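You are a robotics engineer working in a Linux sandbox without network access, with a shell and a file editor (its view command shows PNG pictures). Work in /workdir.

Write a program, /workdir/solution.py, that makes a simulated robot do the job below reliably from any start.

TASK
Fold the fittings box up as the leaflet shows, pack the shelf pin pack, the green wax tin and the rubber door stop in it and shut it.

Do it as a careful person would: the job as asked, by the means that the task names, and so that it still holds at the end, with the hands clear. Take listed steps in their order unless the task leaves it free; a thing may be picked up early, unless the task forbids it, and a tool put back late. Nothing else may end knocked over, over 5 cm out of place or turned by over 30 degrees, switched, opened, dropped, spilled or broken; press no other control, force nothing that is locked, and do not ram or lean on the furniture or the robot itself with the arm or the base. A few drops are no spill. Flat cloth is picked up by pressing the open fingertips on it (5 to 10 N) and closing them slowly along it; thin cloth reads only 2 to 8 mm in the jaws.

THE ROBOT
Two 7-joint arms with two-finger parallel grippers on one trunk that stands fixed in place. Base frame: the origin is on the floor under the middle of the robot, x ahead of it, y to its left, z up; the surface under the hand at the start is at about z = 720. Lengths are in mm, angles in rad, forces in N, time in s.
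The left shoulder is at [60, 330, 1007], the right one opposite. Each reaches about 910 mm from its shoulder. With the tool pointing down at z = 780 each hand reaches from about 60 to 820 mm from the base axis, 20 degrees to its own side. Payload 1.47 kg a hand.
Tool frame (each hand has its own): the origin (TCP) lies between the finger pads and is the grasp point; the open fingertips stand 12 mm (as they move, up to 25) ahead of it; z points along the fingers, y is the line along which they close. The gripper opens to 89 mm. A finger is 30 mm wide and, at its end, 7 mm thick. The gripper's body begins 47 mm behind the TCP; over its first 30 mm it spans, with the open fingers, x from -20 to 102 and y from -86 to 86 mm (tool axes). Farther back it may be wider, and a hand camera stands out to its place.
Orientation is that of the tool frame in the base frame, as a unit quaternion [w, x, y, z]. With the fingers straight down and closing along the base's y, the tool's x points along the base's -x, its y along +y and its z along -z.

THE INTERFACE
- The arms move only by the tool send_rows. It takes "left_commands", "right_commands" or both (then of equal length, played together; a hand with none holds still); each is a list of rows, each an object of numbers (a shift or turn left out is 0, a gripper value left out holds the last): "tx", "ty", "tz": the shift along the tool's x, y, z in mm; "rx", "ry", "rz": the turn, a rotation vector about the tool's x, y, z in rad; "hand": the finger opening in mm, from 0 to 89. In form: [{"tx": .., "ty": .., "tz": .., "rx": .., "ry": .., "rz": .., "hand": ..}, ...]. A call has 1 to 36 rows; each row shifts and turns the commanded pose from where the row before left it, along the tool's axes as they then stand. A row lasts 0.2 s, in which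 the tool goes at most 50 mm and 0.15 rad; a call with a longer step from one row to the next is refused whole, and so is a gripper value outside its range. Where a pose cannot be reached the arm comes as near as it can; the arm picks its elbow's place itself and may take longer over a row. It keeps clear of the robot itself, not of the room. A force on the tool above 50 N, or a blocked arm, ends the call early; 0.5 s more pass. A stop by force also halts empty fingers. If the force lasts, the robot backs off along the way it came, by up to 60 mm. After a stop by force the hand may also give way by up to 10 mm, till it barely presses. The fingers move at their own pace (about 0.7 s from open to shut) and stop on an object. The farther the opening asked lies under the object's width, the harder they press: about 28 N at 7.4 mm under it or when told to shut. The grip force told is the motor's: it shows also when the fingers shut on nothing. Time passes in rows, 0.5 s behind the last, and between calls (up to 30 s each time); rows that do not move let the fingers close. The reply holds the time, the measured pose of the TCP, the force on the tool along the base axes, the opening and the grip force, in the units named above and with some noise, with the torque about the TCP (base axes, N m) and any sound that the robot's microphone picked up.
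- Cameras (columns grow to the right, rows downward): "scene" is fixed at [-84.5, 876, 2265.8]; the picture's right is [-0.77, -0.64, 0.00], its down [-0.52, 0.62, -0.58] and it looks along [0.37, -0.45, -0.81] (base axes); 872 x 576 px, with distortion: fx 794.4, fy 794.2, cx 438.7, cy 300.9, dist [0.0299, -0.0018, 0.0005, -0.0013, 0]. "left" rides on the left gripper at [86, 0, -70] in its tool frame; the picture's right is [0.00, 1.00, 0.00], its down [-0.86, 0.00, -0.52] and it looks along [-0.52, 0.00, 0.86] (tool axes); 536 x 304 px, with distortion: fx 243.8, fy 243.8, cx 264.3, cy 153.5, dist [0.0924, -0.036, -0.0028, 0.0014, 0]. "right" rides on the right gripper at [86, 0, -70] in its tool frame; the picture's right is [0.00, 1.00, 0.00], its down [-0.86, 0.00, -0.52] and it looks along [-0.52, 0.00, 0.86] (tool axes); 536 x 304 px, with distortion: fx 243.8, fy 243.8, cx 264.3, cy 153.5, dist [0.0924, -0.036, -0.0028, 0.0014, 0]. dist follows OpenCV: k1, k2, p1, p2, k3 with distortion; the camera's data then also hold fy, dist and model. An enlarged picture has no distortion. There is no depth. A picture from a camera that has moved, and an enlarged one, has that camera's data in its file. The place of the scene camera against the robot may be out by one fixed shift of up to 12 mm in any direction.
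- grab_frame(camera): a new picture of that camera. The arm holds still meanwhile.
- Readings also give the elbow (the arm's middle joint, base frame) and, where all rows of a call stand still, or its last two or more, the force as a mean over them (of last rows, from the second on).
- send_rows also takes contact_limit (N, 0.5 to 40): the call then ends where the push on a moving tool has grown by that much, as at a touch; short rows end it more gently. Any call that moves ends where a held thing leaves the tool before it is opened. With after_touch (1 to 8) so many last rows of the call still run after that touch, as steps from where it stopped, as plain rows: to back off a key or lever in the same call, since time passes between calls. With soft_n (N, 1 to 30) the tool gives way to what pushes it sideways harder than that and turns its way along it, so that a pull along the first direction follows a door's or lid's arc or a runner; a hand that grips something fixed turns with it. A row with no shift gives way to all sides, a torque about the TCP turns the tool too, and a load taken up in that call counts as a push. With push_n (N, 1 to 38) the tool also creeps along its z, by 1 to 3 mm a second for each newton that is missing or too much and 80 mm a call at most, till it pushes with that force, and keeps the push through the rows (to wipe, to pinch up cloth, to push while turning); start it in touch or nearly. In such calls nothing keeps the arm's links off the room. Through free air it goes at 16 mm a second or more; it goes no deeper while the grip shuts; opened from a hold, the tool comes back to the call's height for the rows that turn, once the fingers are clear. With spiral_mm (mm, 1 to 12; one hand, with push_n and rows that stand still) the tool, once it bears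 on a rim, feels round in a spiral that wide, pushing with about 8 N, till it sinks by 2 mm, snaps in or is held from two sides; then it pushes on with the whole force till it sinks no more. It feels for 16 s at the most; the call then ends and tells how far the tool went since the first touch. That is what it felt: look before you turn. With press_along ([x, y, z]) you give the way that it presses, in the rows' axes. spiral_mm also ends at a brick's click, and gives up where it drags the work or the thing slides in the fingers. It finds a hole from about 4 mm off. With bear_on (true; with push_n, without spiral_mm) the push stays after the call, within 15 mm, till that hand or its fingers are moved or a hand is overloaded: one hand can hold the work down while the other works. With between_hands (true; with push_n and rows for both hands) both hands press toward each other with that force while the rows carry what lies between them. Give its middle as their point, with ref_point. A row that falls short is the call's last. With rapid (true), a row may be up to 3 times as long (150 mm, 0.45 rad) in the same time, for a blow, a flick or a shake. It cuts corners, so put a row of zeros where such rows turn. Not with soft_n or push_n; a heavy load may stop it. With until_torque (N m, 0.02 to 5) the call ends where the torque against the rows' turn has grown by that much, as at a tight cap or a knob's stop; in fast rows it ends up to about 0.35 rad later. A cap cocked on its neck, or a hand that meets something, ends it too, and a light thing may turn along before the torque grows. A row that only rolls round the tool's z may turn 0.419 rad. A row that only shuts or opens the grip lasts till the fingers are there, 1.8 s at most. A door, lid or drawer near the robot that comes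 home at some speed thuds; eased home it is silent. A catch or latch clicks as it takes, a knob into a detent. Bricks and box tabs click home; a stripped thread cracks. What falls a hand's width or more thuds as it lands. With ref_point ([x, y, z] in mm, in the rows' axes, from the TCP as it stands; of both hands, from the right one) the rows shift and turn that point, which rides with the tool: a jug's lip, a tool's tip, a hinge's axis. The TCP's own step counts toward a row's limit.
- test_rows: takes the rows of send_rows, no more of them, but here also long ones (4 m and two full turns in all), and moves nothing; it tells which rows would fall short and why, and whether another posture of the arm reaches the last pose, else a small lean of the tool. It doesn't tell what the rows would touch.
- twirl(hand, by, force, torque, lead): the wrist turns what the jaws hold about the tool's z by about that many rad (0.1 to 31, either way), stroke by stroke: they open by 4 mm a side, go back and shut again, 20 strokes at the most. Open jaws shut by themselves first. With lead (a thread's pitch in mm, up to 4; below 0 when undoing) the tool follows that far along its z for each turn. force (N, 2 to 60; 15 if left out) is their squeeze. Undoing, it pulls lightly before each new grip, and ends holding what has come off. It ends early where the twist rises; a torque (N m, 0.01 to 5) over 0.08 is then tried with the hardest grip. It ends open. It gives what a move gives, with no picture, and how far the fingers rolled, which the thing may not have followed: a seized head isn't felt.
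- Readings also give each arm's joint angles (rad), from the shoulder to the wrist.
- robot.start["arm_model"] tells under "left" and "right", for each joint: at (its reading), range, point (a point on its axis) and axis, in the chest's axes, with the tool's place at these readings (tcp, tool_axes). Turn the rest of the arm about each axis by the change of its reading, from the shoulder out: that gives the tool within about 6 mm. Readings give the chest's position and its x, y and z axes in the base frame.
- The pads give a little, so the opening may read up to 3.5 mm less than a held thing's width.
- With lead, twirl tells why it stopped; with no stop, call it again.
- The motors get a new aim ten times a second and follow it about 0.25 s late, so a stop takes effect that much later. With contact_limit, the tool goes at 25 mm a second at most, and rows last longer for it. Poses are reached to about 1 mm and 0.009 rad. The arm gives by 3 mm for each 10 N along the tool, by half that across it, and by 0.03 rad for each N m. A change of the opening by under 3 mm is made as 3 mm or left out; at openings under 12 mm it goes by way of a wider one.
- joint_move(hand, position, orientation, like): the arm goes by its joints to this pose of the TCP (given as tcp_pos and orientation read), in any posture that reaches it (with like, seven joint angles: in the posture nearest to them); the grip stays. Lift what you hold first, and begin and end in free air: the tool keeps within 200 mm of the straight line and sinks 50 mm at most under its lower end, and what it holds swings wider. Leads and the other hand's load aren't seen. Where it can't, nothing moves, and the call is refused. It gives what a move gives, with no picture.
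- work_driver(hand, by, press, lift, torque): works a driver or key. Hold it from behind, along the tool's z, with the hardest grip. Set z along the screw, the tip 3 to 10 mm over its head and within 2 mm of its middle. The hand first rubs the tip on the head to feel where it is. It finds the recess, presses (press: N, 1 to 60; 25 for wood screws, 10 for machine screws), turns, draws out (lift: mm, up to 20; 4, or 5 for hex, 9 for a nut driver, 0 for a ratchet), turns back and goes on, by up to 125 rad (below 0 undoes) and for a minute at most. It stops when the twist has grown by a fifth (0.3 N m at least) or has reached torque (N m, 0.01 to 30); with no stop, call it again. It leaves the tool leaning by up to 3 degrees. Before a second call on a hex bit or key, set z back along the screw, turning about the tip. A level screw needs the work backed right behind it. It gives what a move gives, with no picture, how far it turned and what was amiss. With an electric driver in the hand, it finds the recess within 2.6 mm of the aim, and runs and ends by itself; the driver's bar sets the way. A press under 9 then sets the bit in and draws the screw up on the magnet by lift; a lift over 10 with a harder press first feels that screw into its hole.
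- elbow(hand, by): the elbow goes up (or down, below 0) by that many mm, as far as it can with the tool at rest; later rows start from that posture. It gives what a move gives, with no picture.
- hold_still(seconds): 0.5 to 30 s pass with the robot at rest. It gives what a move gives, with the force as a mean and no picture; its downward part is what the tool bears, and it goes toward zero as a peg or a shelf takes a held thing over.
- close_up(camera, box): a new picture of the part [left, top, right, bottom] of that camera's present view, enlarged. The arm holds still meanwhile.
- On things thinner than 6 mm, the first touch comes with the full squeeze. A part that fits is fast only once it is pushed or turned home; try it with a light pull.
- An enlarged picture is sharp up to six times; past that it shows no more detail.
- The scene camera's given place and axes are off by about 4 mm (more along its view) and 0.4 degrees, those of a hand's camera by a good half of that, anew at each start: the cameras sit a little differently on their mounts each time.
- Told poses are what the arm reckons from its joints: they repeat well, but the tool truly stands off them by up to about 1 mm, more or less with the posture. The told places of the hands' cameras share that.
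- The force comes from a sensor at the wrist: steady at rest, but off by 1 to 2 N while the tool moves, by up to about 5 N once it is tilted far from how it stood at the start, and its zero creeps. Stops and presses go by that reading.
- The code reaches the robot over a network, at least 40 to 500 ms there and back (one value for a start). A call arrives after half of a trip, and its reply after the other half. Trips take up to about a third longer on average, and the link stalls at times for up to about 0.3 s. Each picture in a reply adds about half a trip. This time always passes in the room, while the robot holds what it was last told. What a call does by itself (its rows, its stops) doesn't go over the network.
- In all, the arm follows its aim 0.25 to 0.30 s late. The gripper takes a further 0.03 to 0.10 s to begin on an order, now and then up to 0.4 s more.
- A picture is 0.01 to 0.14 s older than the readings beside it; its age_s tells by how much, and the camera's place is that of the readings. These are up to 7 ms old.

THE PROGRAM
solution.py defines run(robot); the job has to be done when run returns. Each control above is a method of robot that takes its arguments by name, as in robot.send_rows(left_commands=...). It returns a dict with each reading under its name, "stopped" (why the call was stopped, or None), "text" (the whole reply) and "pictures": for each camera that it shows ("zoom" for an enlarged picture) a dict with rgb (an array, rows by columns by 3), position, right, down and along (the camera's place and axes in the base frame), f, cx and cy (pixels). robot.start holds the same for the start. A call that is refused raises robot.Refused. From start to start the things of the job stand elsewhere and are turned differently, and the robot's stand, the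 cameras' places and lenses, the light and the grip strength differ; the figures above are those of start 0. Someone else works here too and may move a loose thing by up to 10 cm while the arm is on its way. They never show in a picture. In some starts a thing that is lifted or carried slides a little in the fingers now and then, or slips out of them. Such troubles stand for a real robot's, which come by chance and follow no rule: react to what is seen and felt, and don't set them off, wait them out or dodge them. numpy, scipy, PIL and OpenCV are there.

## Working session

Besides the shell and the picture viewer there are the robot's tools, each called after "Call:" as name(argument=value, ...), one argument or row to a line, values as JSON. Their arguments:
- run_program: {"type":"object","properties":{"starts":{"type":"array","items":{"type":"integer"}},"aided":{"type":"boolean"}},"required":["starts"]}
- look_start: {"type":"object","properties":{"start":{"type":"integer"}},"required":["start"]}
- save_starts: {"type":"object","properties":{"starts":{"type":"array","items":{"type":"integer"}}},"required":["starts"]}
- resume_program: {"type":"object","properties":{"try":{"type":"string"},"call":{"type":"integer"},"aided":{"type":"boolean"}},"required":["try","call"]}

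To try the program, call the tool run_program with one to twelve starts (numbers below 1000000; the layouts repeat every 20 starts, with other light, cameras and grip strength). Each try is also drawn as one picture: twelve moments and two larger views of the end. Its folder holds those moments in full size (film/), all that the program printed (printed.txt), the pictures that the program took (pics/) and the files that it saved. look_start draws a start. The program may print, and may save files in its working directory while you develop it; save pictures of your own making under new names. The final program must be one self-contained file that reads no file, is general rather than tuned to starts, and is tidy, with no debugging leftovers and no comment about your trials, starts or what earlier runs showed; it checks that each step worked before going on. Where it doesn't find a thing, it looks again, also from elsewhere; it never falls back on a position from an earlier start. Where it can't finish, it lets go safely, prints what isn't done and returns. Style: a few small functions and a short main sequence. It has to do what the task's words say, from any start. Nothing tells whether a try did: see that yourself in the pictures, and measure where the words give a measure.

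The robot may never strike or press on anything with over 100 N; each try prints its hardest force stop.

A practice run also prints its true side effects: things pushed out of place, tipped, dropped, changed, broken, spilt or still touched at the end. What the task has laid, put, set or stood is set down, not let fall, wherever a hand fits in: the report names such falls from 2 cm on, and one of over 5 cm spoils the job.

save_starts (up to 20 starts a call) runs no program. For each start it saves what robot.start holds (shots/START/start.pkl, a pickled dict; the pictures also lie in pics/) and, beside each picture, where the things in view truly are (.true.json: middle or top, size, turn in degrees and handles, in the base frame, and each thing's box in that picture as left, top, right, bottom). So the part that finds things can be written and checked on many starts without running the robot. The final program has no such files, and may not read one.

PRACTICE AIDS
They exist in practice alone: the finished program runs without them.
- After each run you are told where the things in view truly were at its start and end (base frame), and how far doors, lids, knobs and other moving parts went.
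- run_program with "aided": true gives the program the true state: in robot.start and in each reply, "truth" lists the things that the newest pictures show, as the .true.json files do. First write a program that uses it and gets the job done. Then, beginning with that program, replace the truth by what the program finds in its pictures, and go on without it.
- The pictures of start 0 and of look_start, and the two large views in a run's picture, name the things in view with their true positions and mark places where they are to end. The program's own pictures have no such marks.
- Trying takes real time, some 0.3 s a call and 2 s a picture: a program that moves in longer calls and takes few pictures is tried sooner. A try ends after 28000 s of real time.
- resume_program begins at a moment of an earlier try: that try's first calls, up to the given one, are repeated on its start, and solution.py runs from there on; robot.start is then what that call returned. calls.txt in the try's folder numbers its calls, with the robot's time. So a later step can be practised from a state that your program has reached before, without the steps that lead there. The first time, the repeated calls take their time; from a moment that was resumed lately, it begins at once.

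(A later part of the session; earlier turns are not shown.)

```bash
cd /workdir; cat dev/job.py
```

```text
# ---- The job's steps ----

@dataclass
class Item:
    name: str
    colour: str
    length: float
    width: float
    height: float
    spot: tuple          # its place in the box
    core: float = 1.0    # the share of its outline that shows in its colour even if it has fallen on its side

    def outline(self):
        if self.length > self.width:
            return vec(*[(x * self.length / 2, y * self.width / 2, 0) for x in (-1, 1) for y in (-1, 1)])
        return vec(*[(*sincos(angle), 0) for angle in range(0, 360, 20)]) * self.width / 2


ITEMS = [Item('shelf pin pack', 'yellow', 75, 45, 26, (-42, 0)),
         Item('green wax tin', 'green', 49, 49, 24, (42, -26)),
         Item('rubber door stop', 'black', 41, 41, 30, (42, 32), core=0.8)]
LOOKOUTS = [(x, y, 450) for x, y in ((560, 100), (640, 140), (610, 10), (610, 250), (510, 170), (560, -80))]
GRIP_LEAN, GRIP_HEIGHT, SET_HEADING = 20.0, 12.0, -90.0
SIDES = {'near': 1, 'far': -1}
TRAY_PLACE = Box(542, -172, 180)    # where both hands reach all round the tray


def picture(arms, hand):
    return View(arms.call('grab_frame', camera=hand)['pictures'][hand])


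def look(arms, hand, camera, heading=0.0, lean=20.0):
    """A picture from a hand's camera at this place (x, y, height), with the fingers open and out of the way."""
    pose = Pose(vec(0, 0, TABLE), wrist_range(hand, heading), -lean * vec(*sincos(heading)[::-1]), 89.0)
    travel(arms, hand, pose.shifted(vec(*camera) + Z * TABLE - pose.tcp - pose.axes @ (86, 0, -70)))
    return picture(arms, hand)


def stand_by(arms, hand):
    """Move a hand out of the other one's way."""
    pose = Pose(vec(450, 200 if hand == 'left' else -420, TABLE + 200), 0.0, vec(0, 0), arms.aim[hand].gap)
    if np.linalg.norm(arms.aim[hand].tip - pose.tip) > 20:
        travel(arms, hand, pose)


def let_go(arms):
    """Open a hand that pinches something, and lift both."""
    for hand in HANDS:
        here = arms.measured(hand)
        with suppress(Trouble):
            if here.gap > arms.aim[hand].gap + 1.5:
                arms.move({hand: [replace(here, gap=min(89, here.gap + 15))] * 4})
            release(arms, hand, 150)


def around(point, radius):
    return np.linalg.norm(GRID - point[:2], axis=2) < radius


def spot_item(view, item, region):
    """How well the item shows in a region of the table, and its place and turn as a Box."""
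    plan = view.plan(item.colour, item.height * 0.7) * np.float32(region)
    return match(plan, [item.outline() * item.core], range(0, 180, 3) if item.length > item.width else [0])


def grip_pose(point, heading, gap, height=GRIP_HEIGHT):
    return Pose(vec(*point[:2], TABLE + height), heading, -GRIP_LEAN * vec(*sincos(heading)[::-1]), gap)


def choose_grip(item, place, free, failed):
    """A heading within reach that keeps the fingers clear of the item's neighbours, and the item's size across it."""
    away = (place.origin - SHOULDER['left'])[:2]
    outward = np.degrees(np.arctan2(away[1], away[0]))
    if item.length > item.width:
        grips = [(wrap(2 * (place.yaw + twist), 2 * (outward - 30)) / 2, span)
                 for twist, span in ((0, item.width), (90, item.length))]
    else:
        grips = [(outward + twist, item.width) for twist in range(-45 if np.linalg.norm(away) > 660 else -120, 46, 15)]

    def drawbacks(grip):
        heading, span = grip
        feet = [[(x, side * (span / 2 + y), 0) for x in (-24, 20) for y in (8, 30)] for side in (-1, 1)]
        crowding = 1 - free[draw(free.shape, cells(Box(*place.origin[:2], heading).world(feet))) > 0].mean()
        repeats = sum(abs(wrap(2 * (heading - other))) < 70 for other in failed)
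        return crowding + repeats + span / 160 + abs(heading - SET_HEADING) / 1000

    return min(grips, key=drawbacks)


def pick_up(job, item):
    """Close in on an item until two looks agree on where it is, and take it, in another way than what failed there."""
    arms, place = job.arms, job.places[item.name]
    for _ in range(4):
        failed = [grip.yaw for grip in job.tried_grips if grip.near(place, 18, 360)]
        (heading, span), before = choose_grip(item, place, job.free, failed), place
        job.tried_grips.append(Box(*place.origin[:2], heading))
        travel(arms, 'left', grip_pose(place.origin, heading, 89, 110), 110)
        score, place = spot_item(picture(arms, 'left'), item, around(before.origin, 160))
        if score < 0.42:
            raise Trouble(f'the {item.name} is not where it was')
        if place.near(before, 18, 360):
            break
    if item.length > item.width:
        heading = wrap(4 * place.yaw, 4 * heading) / 4
    opening = min(89, span + (12 if failed else 22))
    arms.go({'left': [grip_pose(place.origin, heading, opening, 60)] * 3}, pace=20)
    arms.go({'left': [grip_pose(place.origin, heading, opening)] * 2}, pace=5, contact_limit=8)
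    arms.go({'left': [grip_pose(place.origin, heading, span - 6)] * 5})
    if not span - 4.5 < arms.measured('left').gap < np.hypot(span, item.height):
        raise Trouble(f'the fingers missed the {item.name}')
    job.tried_grips.clear()


def set_down(arms, item, point, over):
    """Carry the held item to a point, with its bottom this high over the table, and lower it until it touches."""
    held, height = arms.aim['left'], GRIP_HEIGHT + over
    heading = SET_HEADING + 90 * (held.gap > item.width)
    arms.carrying = True
    try:
        arms.go({'left': [held.raised(TABLE + height), grip_pose(point, heading, held.gap, height)]}, pace=20)
    finally:
        if arms.measured('left').gap > held.gap + 2:
            arms.move({'left': [arms.aim['left'].raised(TABLE + GRIP_HEIGHT - 6)]}, pace=4, contact_limit=4)
        arms.carrying = False
    opened = replace(arms.aim['left'], gap=held.gap + 20)
    arms.go({'left': [opened] * 4 + [opened.raised(TABLE + 110)]}, pace=20)


def table_edge(view):
    """How far ahead of the robot the table begins."""
    bare = cv2.morphologyEx(np.uint8(view.plan('table') > 0.5), cv2.MORPH_OPEN, disc(4))
    _, patches, stats, _ = cv2.connectedComponentsWithStats(bare)
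    return np.percentile(GRID[patches == 1 + np.argmax(stats[1:, cv2.CC_STAT_AREA]), 0], 0.5)


def work_area(box, blank_place, lid_place):
    """The part of the table that the blank, the tray and the fingers will sweep."""
    swept = [box.toward(blank_place, t).world(corners) for t in np.linspace(0, 1, 8) for corners in panel_corners({})]
    swept += [place.world([(x, y, 0) for x in (-half, half) for y in (front, 100)]) for place, half, front
              in ((blank_place, 165, -140), (TRAY_PLACE, 165, -140), (TRAY_PLACE, 40, -260), (lid_place, 110, -85))]
    return cv2.dilate(draw(GRID.shape, map(cells, swept)), disc(8 / CELL)) > 0


def free_spot(free, near):
    """A roomy spot on the free table within the left hand's reach, not far from near."""
    room = cv2.distanceTransform(cv2.morphologyEx(np.uint8(free), cv2.MORPH_CLOSE, disc(2)), cv2.DIST_L2, 5) * CELL
    room *= (abs(GRID[..., 0] - 565) < 145) & (GRID[..., 1] > 0)
    merit = np.minimum(room, 70) - 0.02 * np.linalg.norm(GRID - near[:2], axis=2)
    best = np.unravel_index(np.argmax(merit), room.shape)
    if room[best] < 35:
        raise Trouble('there is no room to put things aside')
    return GRID[best]


class Job:
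    """What is known of the box, the items and the free table, and the looks that keep it up to date."""

    def __init__(self, robot):
        self.arms, self.camera_error = Arms(robot), np.zeros(3)
        self.box = TRAY_PLACE    # until the box has been seen, this only aims the first look
        self.folds = {name: 0.0 for name in PANELS if name != 'base'}
        self.places, self.tried_grips = {}, []
        self.view = self.edge = self.free = self.goal = self.lid_place = None

    def inspect(self, expected=(), turned=45):
        """Find the box anew from above, and measure the creases that are given with their expected angles."""
        stand_by(self.arms, 'left')
        for aside in ((0, 0), (0, 0), (30, -90), (-30, 90)):
            x, y = self.box.world((0, 50, 0))[:2] + aside
            self.view = look(self.arms, 'right', (np.clip(x, 520, 620), y, 430))
            self.view.position -= self.camera_error
            folds, before = {**self.folds, **dict(expected)}, self.box
            yaws = before.yaw + np.arange(-turned, turned + 1, 5)
            score, box = match(self.view.plan('card', CARD), panel_corners(folds), yaws)
            if score > 0.4:
                self.box, self.folds = fit_box(self.view, box, folds, list(expected))
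                if self.box.near(before, 60, 180):
                    return stand_by(self.arms, 'right')
        raise Trouble('the box is nowhere to be seen')

    def calibrate(self):
        """The camera's error turns with the hand and the blank does not, so a look at a half turn tells them apart."""
        x, y, _ = self.box.world((0, 50, 0))
        view = look(self.arms, 'right', (min(x, 550), y, 390), heading=180)
        stand_by(self.arms, 'right')
        error = (self.box.origin - fit_box(view, self.box, self.folds)[0].origin) / 2
        if np.linalg.norm(error) > 12:
            raise Trouble('the blank does not show in the same place twice')
        self.camera_error, self.box = error, self.box.shifted(-error)

    def survey(self, items):
        """Look over the table beside the box, from more places while one of these items is missing."""
        stand_by(self.arms, 'right')
        self.free, scores = np.zeros(GRID.shape[:2], bool), {item.name: 0 for item in items}
        for count, lookout in enumerate(LOOKOUTS):
            view = look(self.arms, 'left', lookout)
            self.free |= view.plan('table') > 0
            for item in items:
                score, place = spot_item(view, item, around((570, 100), 330) & (GRID[..., 0] > self.edge))
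                if score > scores[item.name]:
                    scores[item.name], self.places[item.name] = score, place
            if count and min(scores.values()) > 0.7:
                return
        if min(scores.values()) < 0.5:
            raise Trouble(f'the {min(scores, key=scores.get)} is nowhere to be seen')

    def attempt(self, what, action):
        """Tells whether the action ran to its end."""
        try:
            action()
        except Trouble as trouble:
            print(f'Trying to {what}: {trouble}')
            let_go(self.arms)
            return False
        return True

    def work(self, what, action, done, tries=4):
        """Do a step, and do it again while it breaks off or a look afterwards shows that it did not come off."""
        for _ in range(tries):
            completed, came_off = self.attempt(what, action), done()
            if completed and came_off:
                return
        if not came_off:
            raise Trouble(f'could not {what}')

    def place_box(self, goal, mm, degrees):
        """Slide the box to where the next creases can be reached, unless it is that near already."""
        self.goal, slide = goal, slide_tray if self.folds['front wall'] > 80 else drag
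        for _ in range(3):
            if not self.box.near(goal, mm, degrees):
                self.attempt('slide the box into reach', lambda: slide(self.arms, self.box, goal))
                self.inspect()
        if not self.box.near(goal, 45, 14):
            raise Trouble('could not slide the box into reach')

    def bend(self, what, action, goals):
        """A step whose outcome is the creases' angles; goals gives each as (least, expected, most)."""
        def in_place():
            self.place_box(self.goal, 28, 9)
            action(self.arms, self.box)

        def reached():
            self.inspect({name: expected for name, (_, expected, _) in goals.items()})
            return all(least <= self.folds[name] <= most for name, (least, _, most) in goals.items())

        self.work(what, in_place, reached)


def clear_table(job, area):
    """Put aside the items that lie in this area."""
    def in_the_way(item):
        return area[draw(area.shape, [cells(job.places[item.name].world(item.outline()))]) > 0].any()

    def put_aside():
        if item := next(filter(in_the_way, ITEMS), None):
            spot = free_spot(job.free & ~area, job.places[item.name].origin)
            pick_up(job, item)
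            set_down(job.arms, item, spot, 40)

    def clear():
        job.survey(ITEMS)
        return not any(map(in_the_way, ITEMS))

    if not clear():
        job.work('make room for folding', put_aside, clear, tries=8)


def place_blank(job):
    """Bring the blank square to the robot, with room for a finger between its near side and the table's edge."""
    job.inspect(turned=180)
    job.edge = table_edge(job.view)
    x = np.clip(job.edge + 175, 542, 610)
    blank_place, job.lid_place = Box(x, -170, 180), Box(max(x - 10, 542), -20, 180)
    clear_table(job, work_area(job.box, blank_place, job.lid_place))
    job.inspect()
    job.place_box(blank_place, 15, 4)
    job.attempt('check the camera', job.calibrate)


def raise_side(job, side):
    sx, anyhow = SIDES[side], (-180, -45, 180)

    def action(arms, box):
        hold(arms, 'left', box.stance('left', (-25 * sx, -55, CARD), 180, -25), 30)
        if job.folds[f'{side} side'] < 70:
            FlatPanel(arms, 'right', box, (101.5 * sx, 20), (sx, 0), 45.5).bend_over(170, squash=25)
        set_upright(arms, box, (101.5 * sx, 20), 84)
        release(arms, 'left')

    job.bend(f'raise the {side} side', action,
             {f'{side} side': (75, 84, 92), f'{side} front ear': anyhow, f'{side} back ear': anyhow})


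def fold_ears(job, side):
    sx, inside = SIDES[side], (40, 90, 180)

    def action(arms, box):
        hold(arms, 'left', box.stance('left', (0, -152, CARD), 180, -25), 30)
        for end, sy in (('front', -1), ('back', 1)):
            if job.folds[f'{side} {end} ear'] < 40:
                fold_ear(arms, box, sx, sy)
        set_upright(arms, box, (101.5 * sx, 0), 91)
        release(arms, 'left')

    job.bend(f'fold the {side} ears in', action,
             {f'{side} side': (86, 90, 100), f'{side} front ear': inside, f'{side} back ear': inside})


def fold_front(job):
    hidden = (-180, 90, 180)
    goals = {'front wall': (80, 90, 105), 'wall top': hidden, 'inner wall': hidden}

    def action(arms, box):
        hold(arms, 'right', box.stance('right', (0, 45, CARD), 180, 25), 30)
        if sum(job.folds[name] for name in goals) < 120:
            panel = FlatPanel(arms, 'left', box, (0, -121.5), (0, -1), 49.5)
            if (error := panel.catch()) is not None:
                panel.tilt()
                box = box.shifted(error * (np.linalg.norm(error) < 8))
            raise_front(arms, box)
            crease_inner_wall(arms, box)
        arms.clicks = 0
        roll_front(arms, box)
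        pinch_front(arms, box)
        press_tabs_home(arms, box)

    job.bend('roll the front wall', action, goals)
    job.folds.update({name: 90 for name in job.folds if re.search('side|ear$|front|top|inner', name)})


def raise_wing(job, side):
    sx = SIDES[side]

    def action(arms, box):
        hold(arms, 'left', box.stance('left', (-30 * sx, 140, CARD), 180, -25), 30)
        if job.folds[f'{side} wing'] < 100:
            FlatPanel(arms, 'right', box, (97 * sx, 205), (sx, 0), 38).bend_over(170, squash=10)
        set_upright(arms, box, (97 * sx, 205), 94)
        release(arms, 'left')

    job.bend(f'raise the {side} wing', action, {f'{side} wing': (84, 93, 120)})


def fold_flap(job):
    def action(arms, box):
        hold(arms, 'left', box.stance('left', (0, 135, CARD), 180, -25), 30)
        FlatPanel(arms, 'right', box, (0, 265), (0, 1), 36, push=18).bend_over(105)
        release(arms, 'left')

    job.bend('fold the flap', action, {'flap': (35, 60, 90)})


def fold(job):
    """The leaflet's steps up to the open tray, with the lid's wings and flap bent up."""
    place_blank(job)
    for side in SIDES:
        raise_side(job, side)
    fold_ears(job, 'near')
    job.place_box(TRAY_PLACE, 20, 5)
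    fold_ears(job, 'far')
    fold_front(job)
    job.place_box(job.lid_place, 12, 4)
    for side in SIDES:
        raise_wing(job, side)
    fold_flap(job)


def pack(job, item):
    def action():
        job.survey([item])
        job.free |= draw(GRID.shape, [cells(job.box.world([(x, y, 0) for x in (-95, 95) for y in (-65, 70)]))]) > 0
        pick_up(job, item)
        set_down(job.arms, item, job.box.world((*item.spot, 0)), 62)

    def in_place(view):
        score, place = spot_item(view, item, around(job.box.origin, 160))
        return score > 0.45 and np.linalg.norm(job.box.local(place.origin)[:2] - item.spot) < 14

    def done():
        job.inspect()
        return in_place(job.view) or any(in_place(look(job.arms, 'left', lookout)) for lookout in LOOKOUTS[:3])

    job.work(f'pack the {item.name}', action, done, tries=6)


def shut(job):
    def lid_angle():
        return job.folds['back wall'] + job.folds['lid']

    def action():
        arms, box = job.arms, job.box
        if lid_angle() < 160:
            hold(arms, 'left', box.stance('left', (-40, -70.5, 48), 180, -30), 28)
            if job.folds['back wall'] < 15:
                crease_back_wall(arms, box)
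            swing_lid(arms, box)
            tuck_flap(arms, box, 68)
        elif lid_angle() <= 175:
            travel(arms, 'left', box.stance('left', (0, -130, 80), 180, -45))
            travel(arms, 'right', astride(box, 72, 4))
            tuck_flap(arms, box, 76)
        stand_by(arms, 'left')
        press_lid(arms, box)

    def done():
        job.arms.call('hold_still', seconds=5)
        job.inspect(dict.fromkeys(('back wall', 'lid', 'flap'), 90))
        if lid_angle() > 150:
            view = look(job.arms, 'right', (*job.box.world((0, 260, 0))[:2], 220), job.box.yaw + 90, -15)
            job.folds = fit_box(view, job.box, job.folds, ('back wall', 'lid'))[1]
            stand_by(job.arms, 'right')
        return lid_angle() > 175

    job.work('shut the lid', action, done)


def run(robot):
    job = Job(robot)
    steps = {'fold the box': fold,
             **{f'pack the {item.name}': partial(pack, item=item) for item in ITEMS},
             'shut the box': shut}
    for count, step in enumerate(steps.values()):
        try:
            step(job)
        except Trouble as trouble:
            let_go(job.arms)
            print(f"Stopped: {trouble}. Not done: {', '.join(list(steps)[count:])}.")
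            return
    print('The box is folded, packed and shut.')
```

```bash
cd /workdir; cat dev/moves.py
```

```text
# ---- The hands' moves ----

class Box:
    """Where the box lies. Its axes: x across the sides, y from the front wall to the lid, z up."""

    def __init__(self, x, y, yaw, z=TABLE):
        self.origin, self.yaw, self.axes = vec(x, y, z), yaw, turn(Z, yaw)

    def shifted(self, by):
        x, y, z = self.origin + by
        return Box(x, y, self.yaw, z)

    def world(self, points):
        return self.origin + np.asarray(points) @ self.axes.T

    def local(self, points):
        return (points - self.origin) @ self.axes

    def toward(self, other, t):
        return Box(*(self.origin + (other.origin - self.origin) * t)[:2], self.yaw + wrap(other.yaw - self.yaw) * t)

    def near(self, other, mm, degrees):
        return np.linalg.norm(self.origin - other.origin) < mm and abs(wrap(self.yaw - other.yaw)) < degrees

    def stance(self, hand, point, heading=180, lean=0, gap=0.0, cant=0):
        """A pose given in the box's axes; the hand's top leans along y by lean and along x by cant."""
        return Pose(self.world(point), wrist_range(hand, heading + self.yaw), self.axes[:2, :2] @ (cant, lean), gap)


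def travel(arms, hand, pose, height=115.0):
    """Up, across, and gently down to a pose."""
    here, above = arms.aim[hand], pose.raised(max(TABLE + height, pose.tip[2]))
    if here.tip[2] < TABLE + height - 3:
        arms.go({hand: [here.raised(TABLE + height)]})
    arms.settle(hand, above)
    arms.go({hand: [above]}, pace=25)
    if pose.tip[2] < above.tip[2]:
        arms.go({hand: [pose]}, pace=5, contact_limit=12)


def press(arms, hand, force, floor):
    """Bring the push of a hand that bears on something to this force, going no lower than floor."""
    for _ in range(4):
        lacking = arms.force(hand) - force * Z
        if arms.measured(hand).tip[2] < floor:
            raise Trouble(f'the {hand} hand found nothing to press on')
        if np.linalg.norm(lacking) > 2.5:
            arms.go({hand: [arms.pushing(hand, arms.aim[hand], lacking)] * 3}, pace=4)


def hold(arms, hand, pose, force):
    """Set the lowest edge of the shut fingertips on the spot pose.tip and press down there."""
    pose = pose.shifted(Z * (abs(pose.axes[2, :2]) @ (PAD_WIDTH / 2 - 2, PAD_THICK - 1)))
    travel(arms, hand, pose.shifted(Z * 20))
    arms.tare(hand, pose.shifted(Z * 7))
    arms.go({hand: [pose, *[arms.pushing(hand, pose, -min(force, 15) * Z)] * 3]}, pace=4)
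    press(arms, hand, force, pose.tip[2] - 6)


def release(arms, hand, height=115.0):
    """Ease off whatever the hand bears on, and lift it."""
    at = replace(arms.measured(hand), gap=arms.aim[hand].gap)
    arms.go({hand: [at.shifted(Z * 1), at.shifted(Z * 4), at.raised(max(TABLE + height, at.tip[2] + 8))]}, pace=15)


def finger_shape(gap, side):
    """Corners of one finger in tool axes, from the point between the fingertips."""
    pad = [(x * 14, side * (gap / 2 + y), z) for x in (-1, 1) for y in (0, 6) for z in (0, -30)]
    return np.array(pad + [(x * 8, side * (gap / 2 + 13), -12) for x in (-1, 1)])


def twice(poses):
    """Each pose for two rows, so that the arm, which lags, does not cut the corners."""
    return [pose for pose in poses for _ in range(2)]


def drag(arms, box, goal):
    """Slide the flat blank under a fingertip of each hand; it turns more readily while it also slides to and fro."""
    spots = {'left': -146, 'right': 190}

    def finger(hand, box, z):
        tip = box.world((0, spots[hand], z))
        return Pose(tip, 0.0, unit((SHOULDER[hand] - tip)[:2]) * 30, 0.0)

    for hand in HANDS:
        hold(arms, hand, finger(hand, box, CARD), 15)
    sunk = {hand: arms.aim[hand].tip - finger(hand, box, 0).tip for hand in HANDS}
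    places = [box.toward(goal, t).shifted(-Y * 30 * np.sin(3 * np.pi * t) ** 2) for t in np.linspace(0, 1, 60)]
    arms.go({hand: [finger(hand, place, 0).shifted(sunk[hand]) for place in places] for hand in HANDS}, pace=15)
    for hand in HANDS:
        release(arms, hand)


class FlatPanel:
    """A panel that lies on the table. One shut hand raises it by its cut edge, while the other holds the blank down."""

    def __init__(self, arms, hand, box, hinge, out, width, push=16):
        self.arms, self.hand, self.holder = arms, hand, HANDS[1 - HANDS.index(hand)]
        self.width, self.push, self.slack, self.out = width, push, 0.0, box.axes @ vec(*out, 0)
        self.seen = self.base = box.stance(hand, (*hinge, 0), 90 if out[0] else 180).shifted(self.out * PAD_FACE)
        self.held = arms.aim[self.holder]

    def at(self, s, z, along=0.0, up=0.0):
        """The finger's face s from the crease and z over the table, pushing outward and upward with these forces."""
        return self.arms.pushing(self.hand, self.base.shifted(self.out * s + Z * z), self.out * along + Z * up)

    def turning(self, angle, hold=0):
        """The finger with the panel at this angle: on its edge, hold above the fingertip, and later on its face."""
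        (s, c), on_edge = sincos(angle), np.clip((85 - angle) / 40, 0, 1)
        push, lift = self.push * on_edge, 200 / self.width * min(1, angle / 15)
        radius, drop = (self.width, np.interp(angle, [42, 67], [hold, 9])) if angle < 90 else (self.width - 9, 0)
        radius -= self.slack * on_edge
        return self.at(self.slack + radius * c + 1.5 * s, 1.5 + radius * s - 1.5 * c - drop,
                       -push * c - lift * s, -push * s + lift * c)

    def go(self, way, pace, braced=False, **options):
        held = self.arms.pushing(self.holder, self.held, self.out * self.push / 2 * braced)
        self.arms.go({self.hand: way, self.holder: [held]}, pace=pace, **options)

    def catch(self):
        """Feel for the table and then for the edge, and bear against it. Returns how far off they lay, or None."""
        arms, hand, width = self.arms, self.hand, self.width
        self.base = replace(self.base, lean=-4 * self.out[:2])
        travel(arms, hand, self.at(width + 7, 20))
        arms.tare(hand, self.at(width + 7, 4))
        self.go([self.at(width + 7, -1)] * 2, 0.7)
        self.base = start = self.base.raised(arms.measured(hand).tip[2])
        self.go([self.at(width + 7, 0, -1.5, -3.5), self.at(width, 0, -4, -3.5)], 1.2)
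        for _ in range(4):
            self.go([self.at(width, 0, -self.push, -2.5)] * 3, 2, braced=True)
            lacking = self.push - self.out @ arms.force(hand)
            if lacking < 1.5:
                break
            self.base = self.base.shifted(-self.out * (self.out @ arms.give(hand) @ self.out) * lacking)
        if lacking > 5:
            self.base = start
            return None
        felt = arms.measured(hand).tip - self.out * width
        self.slack = self.out @ (felt - self.base.tip)
        return self.out * (self.out @ (felt - self.seen.tip)) + Z * (start.tip[2] - 0.4 - self.seen.tip[2])

    def lift(self):
        """Push on the caught edge while rising, so that friction takes it along."""
        self.go([self.turning(angle) for angle in (5, 10, 15, 20, 28, 35, 42, 42)], 3, braced=True)

    def tilt(self):
        """Bend a panel that has been caught so far that it stays off the table."""
        self.lift()
        self.base = replace(self.base, lean=vec(0, 0))
        with suppress(Trouble):    # where the fingertip jams on the edge, the panel is bent far enough
            self.go([self.turning(angle) for angle in (55, 67, 75, 75)], 4, contact_limit=20)
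        self.go([self.at(self.width * 0.7 + self.slack, self.width * 0.6), self.at(self.width + 12, 15)], 8)

    def bend_over(self, upto, squash=0):
        """Lift the edge, take a deeper hold, and bend the panel well past upright, since it springs halfway back."""
        if self.catch() is not None:
            self.lift()
        self.base, edge = replace(self.base, lean=vec(0, 0)), self.width + self.slack
        self.go([self.at(edge + 4, self.width / 2), self.at(edge + 4, 1.5), self.at(edge - 4, 1.5)], 4)
        self.go([self.turning(angle, 6) for angle in (16, 20, 28, 35, 45, 45)], 3, braced=True)
        self.go([self.turning(angle, 6) for angle in (*range(55, upto - 3, 12), upto, upto)], 4)
        if squash:
            for _ in range(3):
                lacking = squash - self.arms.force(self.hand)[2]
                if lacking > 2.5:
                    self.go([self.arms.pushing(self.hand, self.arms.aim[self.hand], -Z * lacking)] * 3, 3)
            self.arms.call('hold_still', seconds=4)
        away = [self.at(25 + self.slack, self.width - 5), self.at(28 + self.slack, self.width + 20)]
        self.go([self.turning(angle) for angle in range(upto, 84, -10)] + away, 6)


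def set_upright(arms, box, hinge, angle):
    """Pinch a panel that was bent over and leave it at angle."""
    outward, (s, c) = np.sign(hinge[0]), sincos(angle)

    def across(r, gap):
        point = hinge[0] + outward * r * c, hinge[1], 1.5 + r * s
        return box.stance('right', point, 90, gap=gap, cant=outward * (90 - angle))

    if np.linalg.norm(arms.aim['right'].tip - across(65, 50).tip) > 60:
        travel(arms, 'right', across(65, 50), 80)
    arms.go({'right': [across(65, 50)] * 3 + [across(14, 50)] + [across(14, 0)] * 6}, pace=15)
    arms.go({'right': [across(14, 30)] * 3 + [across(65, 30)]}, pace=15)


def fold_ear(arms, box, sx, sy):
    """Swing an ear in with one finger, then pinch it against its side so that the crease keeps it there.

    The finger leans out and rises as it goes, which lifts the ear's tip clear of the slot under it."""
    root, inward, along = vec(sx * 101.5, sy * 73.5, 0), vec(-sx, 0, 0), vec(0, sy, 0)
    tool = box.axes.T @ box.stance('right', root, 90).axes
    side = np.sign(tool[:, 1] @ inward)

    def at(offset, gap, cant):
        return box.stance('right', root + turn(Y, sx * cant) @ offset, 90, gap=gap, cant=sx * cant)

    def swinging(angle, up=0, off=0):
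        gap = np.interp(angle, [15, 60], [0, 50])
        radius = np.interp(angle, [-15, 15, 45, 90], [36, 45, 39, 29])
        z = np.interp(angle, [45, 105], [17, 24]) + up
        s, c = sincos(angle)
        ear, normal = along * c + inward * s, -along * s + inward * c
        corners = (finger_shape(gap, side) if angle > 0 else np.r_[finger_shape(0, 1), finger_shape(0, -1)]) @ tool.T
        middle = tool[:, 1] * side * (gap / 2 + 3) * (angle > 0)
        return at(ear * radius - normal * (1.5 + off + ((corners - middle) @ normal).max()) - middle + Z * z, gap, 7)

    def pinching(gap):
        return at(-along * 28 + inward * (gap / 2 - 2) + Z * 22, gap, 3)

    travel(arms, 'right', swinging(-50, up=45, off=8), 80)
    arms.go({'right': [swinging(-50, off=8)] * 2}, pace=5, contact_limit=12)
    arms.go({'right': [swinging(angle) for angle in (-45, -30, -15, 0, 15, 30, 45, 60, 60, 60, 75, 90, 105, 120, 135)]
             + [pinching(gap) for gap in (36, 24, 12, 12, 12)]}, pace=8)
    arms.go({'right': [pinching(24), pinching(36)] + [swinging(angle) for angle in (135, 120, 105, 90, 80)]
             + [swinging(80, up=55)]}, pace=10)


def outer_tip(arms, box, y, z, lean, gap=0, push=0, down=0):
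    """The left hand at the front wall, with the pad edge of its outer fingertip at (y, z)."""
    s, c = sincos(lean)
    pose = box.stance('left', (-25, y + gap / 2 * c, z + gap / 2 * s), 180, -lean, gap)
    return arms.pushing('left', pose, box.axes @ vec(0, push, -down))


def raise_front(arms, box):
    """Lift the front wall from below, then bear on its narrow top and edge inward until that tips over."""
    edge = partial(outer_tip, arms, box)

    def rising(angle):
        s, c = sincos(angle)
        return edge(-81.5 - 60 * c, 60 * s - 3, 33, 0, 4)

    travel(arms, 'left', edge(-190, 20, 33))
    arms.go({'left': [edge(-183, 6, 33)]}, pace=15)
    arms.go({'left': [edge(-155, 6, 33)] + [rising(angle) for angle in range(12, 91, 13)]}, pace=5)
    arms.go({'left': twice([edge(-75, 60, 20, 0, 3), edge(-75, 59, 0, 0, 3)])}, pace=3, spin=0.06)
    arms.go({'left': twice(edge(-75, z, 0, 0, 1, down) for z, down in ((53, 12), (50, 20), (48, 28)))}, pace=3)
    for y in np.arange(-75, -64, 1.5):
        arms.go({'left': [edge(y, 48, 0, 0, 1, 30)] * 4}, pace=3)
        if (height := box.local(arms.measured('left').tip)[2]) < 51:
            break
    if not 43 < height < 51:
        raise Trouble("the wall's top did not tip over")


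def crease_inner_wall(arms, box):
    """Slide lightly from the wall's top onto the inner wall and bend that down, so that it stays bent."""
    edge = partial(outer_tip, arms, box)
    way = (-73, 56, 5), (-60, 56, 8), (-45, 56, 8), (-50, 55, 8), (-50, 46, 12), (-50, 36, 12), (-50, 26, 10)
    arms.go({'left': twice(edge(y, z, 0, 0, 0, down) for y, z, down in way)}, pace=3)
    arms.go({'left': [edge(-52, 42, 0), edge(-72, 56, 0), edge(-90, 80, 0)]}, pace=8)


def roll_front(arms, box):
    """Back the front wall with one finger and roll the inner wall over the ears with the other, into a pinch."""
    edge = partial(outer_tip, arms, box)

    def backing(angle, radius):
        s, c = sincos(angle)
        return edge(-76.5 - radius * c - 1.5 * s, 1.5 + radius * s - 1.5 * c, 45, 85, 6)

    def rolling(bend):
        (sh, ch), (s, c) = sincos(bend / 2), sincos(bend)
        y, z = 1.5 + 6.8 * sh + 32 * s - 1.5 * c, 46.5 + 6.8 * ch + 32 * c + 1.5 * s
        low = np.interp(bend, [90, 120, 150, 180], [20, 19, 16, 14.5])
        down = np.interp(bend, [70, 90, 180], [0, 4, 0])
        return edge(-78, low, np.degrees(np.arctan2(z - low, y)), np.hypot(z - low, y), 7, down)

    def closing(y, z, lean, up=0):
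        """The pad edge of the inner fingertip at (y, z), the outer pad on the front wall."""
        s, c = sincos(lean)
        gap = max(0, (y + 78) * c + (z - (48 if lean < 0 else z)) * s)
        return edge(y - gap * c, z - gap * s, lean, gap, 2, -up)

    travel(arms, 'left', edge(-125, 80, 25, 85), 140)
    arms.go({'left': [edge(-130, 40, 45, 85), edge(-115, 27, 45, 85)]}, pace=8)
    arms.go({'left': twice(backing(*step) for step in ((55, 35), (75, 30), (90, 20)))}, pace=4, spin=0.06)
    arms.go({'left': twice(rolling(bend) for bend in (70, 90, 105, 120, 135))}, pace=4, spin=0.06)
    ends = [closing(-51, 20, 5), closing(-55, 18, -6), closing(-60, 18, -8, 3), closing(-65, 18, -8, 6),
            closing(-70, 18, -8, 6)]
    arms.go({'left': twice(twice(ends)) + [replace(ends[-1], gap=0)] * 5 + [edge(-73, 21, 0)] * 2}, pace=4, spin=0.06)


def pinch_front(arms, box):
    """The tabs drag on the floor: where the two walls have not met, pinch them again lower down."""
    edge = partial(outer_tip, arms, box)
    for _ in range(4):
        gap = arms.measured('left').gap
        if 4 * CARD < gap < 8 * CARD:
            lower = [edge(-79, z, 0, gap + 8) for z in (21, 21, 7, 7)]
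            arms.go({'left': lower + [edge(-78, 7, 0, gap)] + [edge(-73, 8, 0)] * 6}, pace=4)
    if not 2.6 * CARD < arms.measured('left').gap < 6 * CARD:
        raise Trouble('the inner wall did not roll over')


def press_tabs_home(arms, box):
    """The right hand presses on the wall's top as the left lets go, until both tabs have clicked into their slots."""
    opened = replace(arms.aim['left'], gap=30)
    release(arms, 'right')
    hold(arms, 'right', box.stance('right', (72, -73, 51), 90, cant=20), 15)
    for _ in range(3):
        press(arms, 'right', 34, TABLE + 42)
        arms.go({'left': [opened] * 4})
        press(arms, 'right', 36, TABLE + 42)
        if arms.clicks >= 2:
            break
        press(arms, 'right', 20, TABLE + 42)
        arms.go({'left': [replace(opened, gap=0)] * 5})
    arms.go({'left': [opened] * 3 + [opened.raised(TABLE + 110)]}, pace=10)
    release(arms, 'right')
    if arms.clicks < 2:
        raise Trouble('the tabs were not heard to click home')


def slide_tray(arms, box, goal):
    """Take the tray by its front wall and slide it."""
    def grip(box, gap, z=22):
        return box.stance('left', (0, -73, z), gap=gap)

    travel(arms, 'left', grip(box, 28))
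    arms.go({'left': [grip(box, 0)] * 5 + [grip(goal, 0)] * 2 + [grip(goal, 28)] * 4 + [grip(goal, 28, 115)]}, pace=12)


def crease_back_wall(arms, box):
    """Take the lid by its near wing, which keeps it straight, and swing it up about the back wall's crease."""
    def by_wing(angle, gap, back=0, pull=0):
        swing = turn(X, angle)
        pose = box.stance('right', vec(97, 76.5, 1.5) + swing @ vec(0, 100, 16.5), 270, 55 - angle, gap)
        return arms.pushing('right', pose.shifted(-pose.axes[:, 2] * back), box.axes @ swing @ Y * pull)

    travel(arms, 'right', by_wing(0, 40, 100), 130)
    arms.tare('right', by_wing(0, 40))
    arms.go({'right': [by_wing(0, 0)] * 5})
    arms.go({'right': [by_wing(angle, 0, 0, 3) for angle in (5, 10, 20, 30, 45, 60, 75, 85, 90, 90)]},
            pace=8, spin=0.08)
    arms.go({'right': [by_wing(angle, 0) for angle in (75, 60, 50)] + [by_wing(50, 40)] * 4
             + [by_wing(50, 40, 70), by_wing(50, 40, 70).shifted(Z * 100)]}, pace=12)


def astride(box, lid, back=0):
    """The right hand across the back edge: a finger behind the back wall, one on the lid at this turn from upright."""
    s, c = sincos(lid)
    front, rear = vec(76.5 - 76 * s + 1.5 * c, 46.2 + 76 * c + 1.5 * s), vec(78.5 + back, 37)
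    span = rear - front
    lean = np.degrees(np.arctan2(-span[1], span[0]))
    return box.stance('right', (0, *(front + rear) / 2), 180, lean, np.hypot(*span))


def swing_lid(arms, box):
    """Push the lid up and over while the left hand holds the tray, until the right hand is astride the back edge."""
    def behind(wall, lid, r, gap):
        """The front finger on the lid's outer face, r from the lid's crease."""
        (sw, cw), (s, c) = sincos(wall), sincos(wall + lid)
        along, out = vec(0, c, s), vec(0, s, -c)
        tool = box.axes.T @ box.stance('right', (0, 0, 0), 180, 45).axes
        side = -np.sign(tool[1, 1])
        corners = finger_shape(gap, side) @ tool.T
        crease = vec(0, 76.5 + 44.7 * cw, 1.5 + 44.7 * sw)
        point = crease + along * (r - tool[:, 1] @ along * side * gap / 2) + out * (1.5 - (corners @ out).min())
        return box.stance('right', point, 180, 45, gap)

    travel(arms, 'right', behind(22, 0, 150, 0).shifted(Z * 110), 200)
    arms.go({'right': [behind(22, 0, 150, 0)]}, pace=25)
    arms.tare('right', behind(22, 0, 120, 0))
    arms.go({'right': [behind(wall, 0, 120, 0) for wall in (35, 50, 70, 90)]}, pace=10)
    arms.go({'right': [behind(90, 15, 100, 40)] + [behind(90, 30, 76, 85)] * 2}, pace=6)
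    release(arms, 'left', 60)
    arms.go({'left': [box.stance('left', (0, -130, 80), 180, -45)] * 2}, pace=10)
    arms.go({'right': [behind(90, lid, 76, 85) for lid in (38, 46)] + [astride(box, lid) for lid in (55, 60, 68, 68)]},
            pace=4)


def tuck_flap(arms, box, start):
    """The left hand bends the flap in and guides it past the front wall, as the right lowers the lid from start."""
    def tucking(lid, flap, r, off=0, push=0):
        """The fingertip on the flap, r from its crease but clear of the front wall; flap is its turn from upright."""
        (s, c), (sf, cf) = sincos(lid), sincos(flap)
        crease = vec(80 - 143.8 * s, 46.2 + 143.8 * c)
        point = crease + min(r, 143.8 * c - 7) * vec(-sf, cf) + vec(cf, sf) * (1.5 + off + 3.9 * abs(cf + sf))
        return arms.pushing('left', box.stance('left', (0, *point), 180, -45), box.axes @ Y * push)

    bending = (122, 28, 8), (137, 27, 0, 2), (152, 25, 0, 3), (167, 23, 0, 4), (185, 21, 0, 5)
    lowering = range(start, 85, 2)
    arms.go({'left': [tucking(start, 122, 28, 30)] * 2}, pace=10)
    arms.go({'left': [tucking(start, *step) for step in bending]}, pace=3)
    arms.go({'right': twice(astride(box, lid) for lid in lowering),
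             'left': twice(tucking(lid, 185, 21, 0, 5) for lid in lowering)}, pace=10)
    arms.go({'left': [tucking(84, 180, 8, 35).shifted(Z * 4)]}, pace=5)
    arms.go({'right': [astride(box, 88)] * 3}, pace=2)
    arms.go({'right': [astride(box, 88, 6)] * 3 + [astride(box, 88, 6).shifted(Z * 80)]}, pace=8)


def press_lid(arms, box):
    """Push the lid's front down until it lies level with the walls."""
    level = box.stance('right', (0, -40, 45))
    travel(arms, 'right', level.shifted(Z * 65))
    arms.move({'right': [level] * 4}, pace=4, contact_limit=8)
    release(arms, 'right')
```

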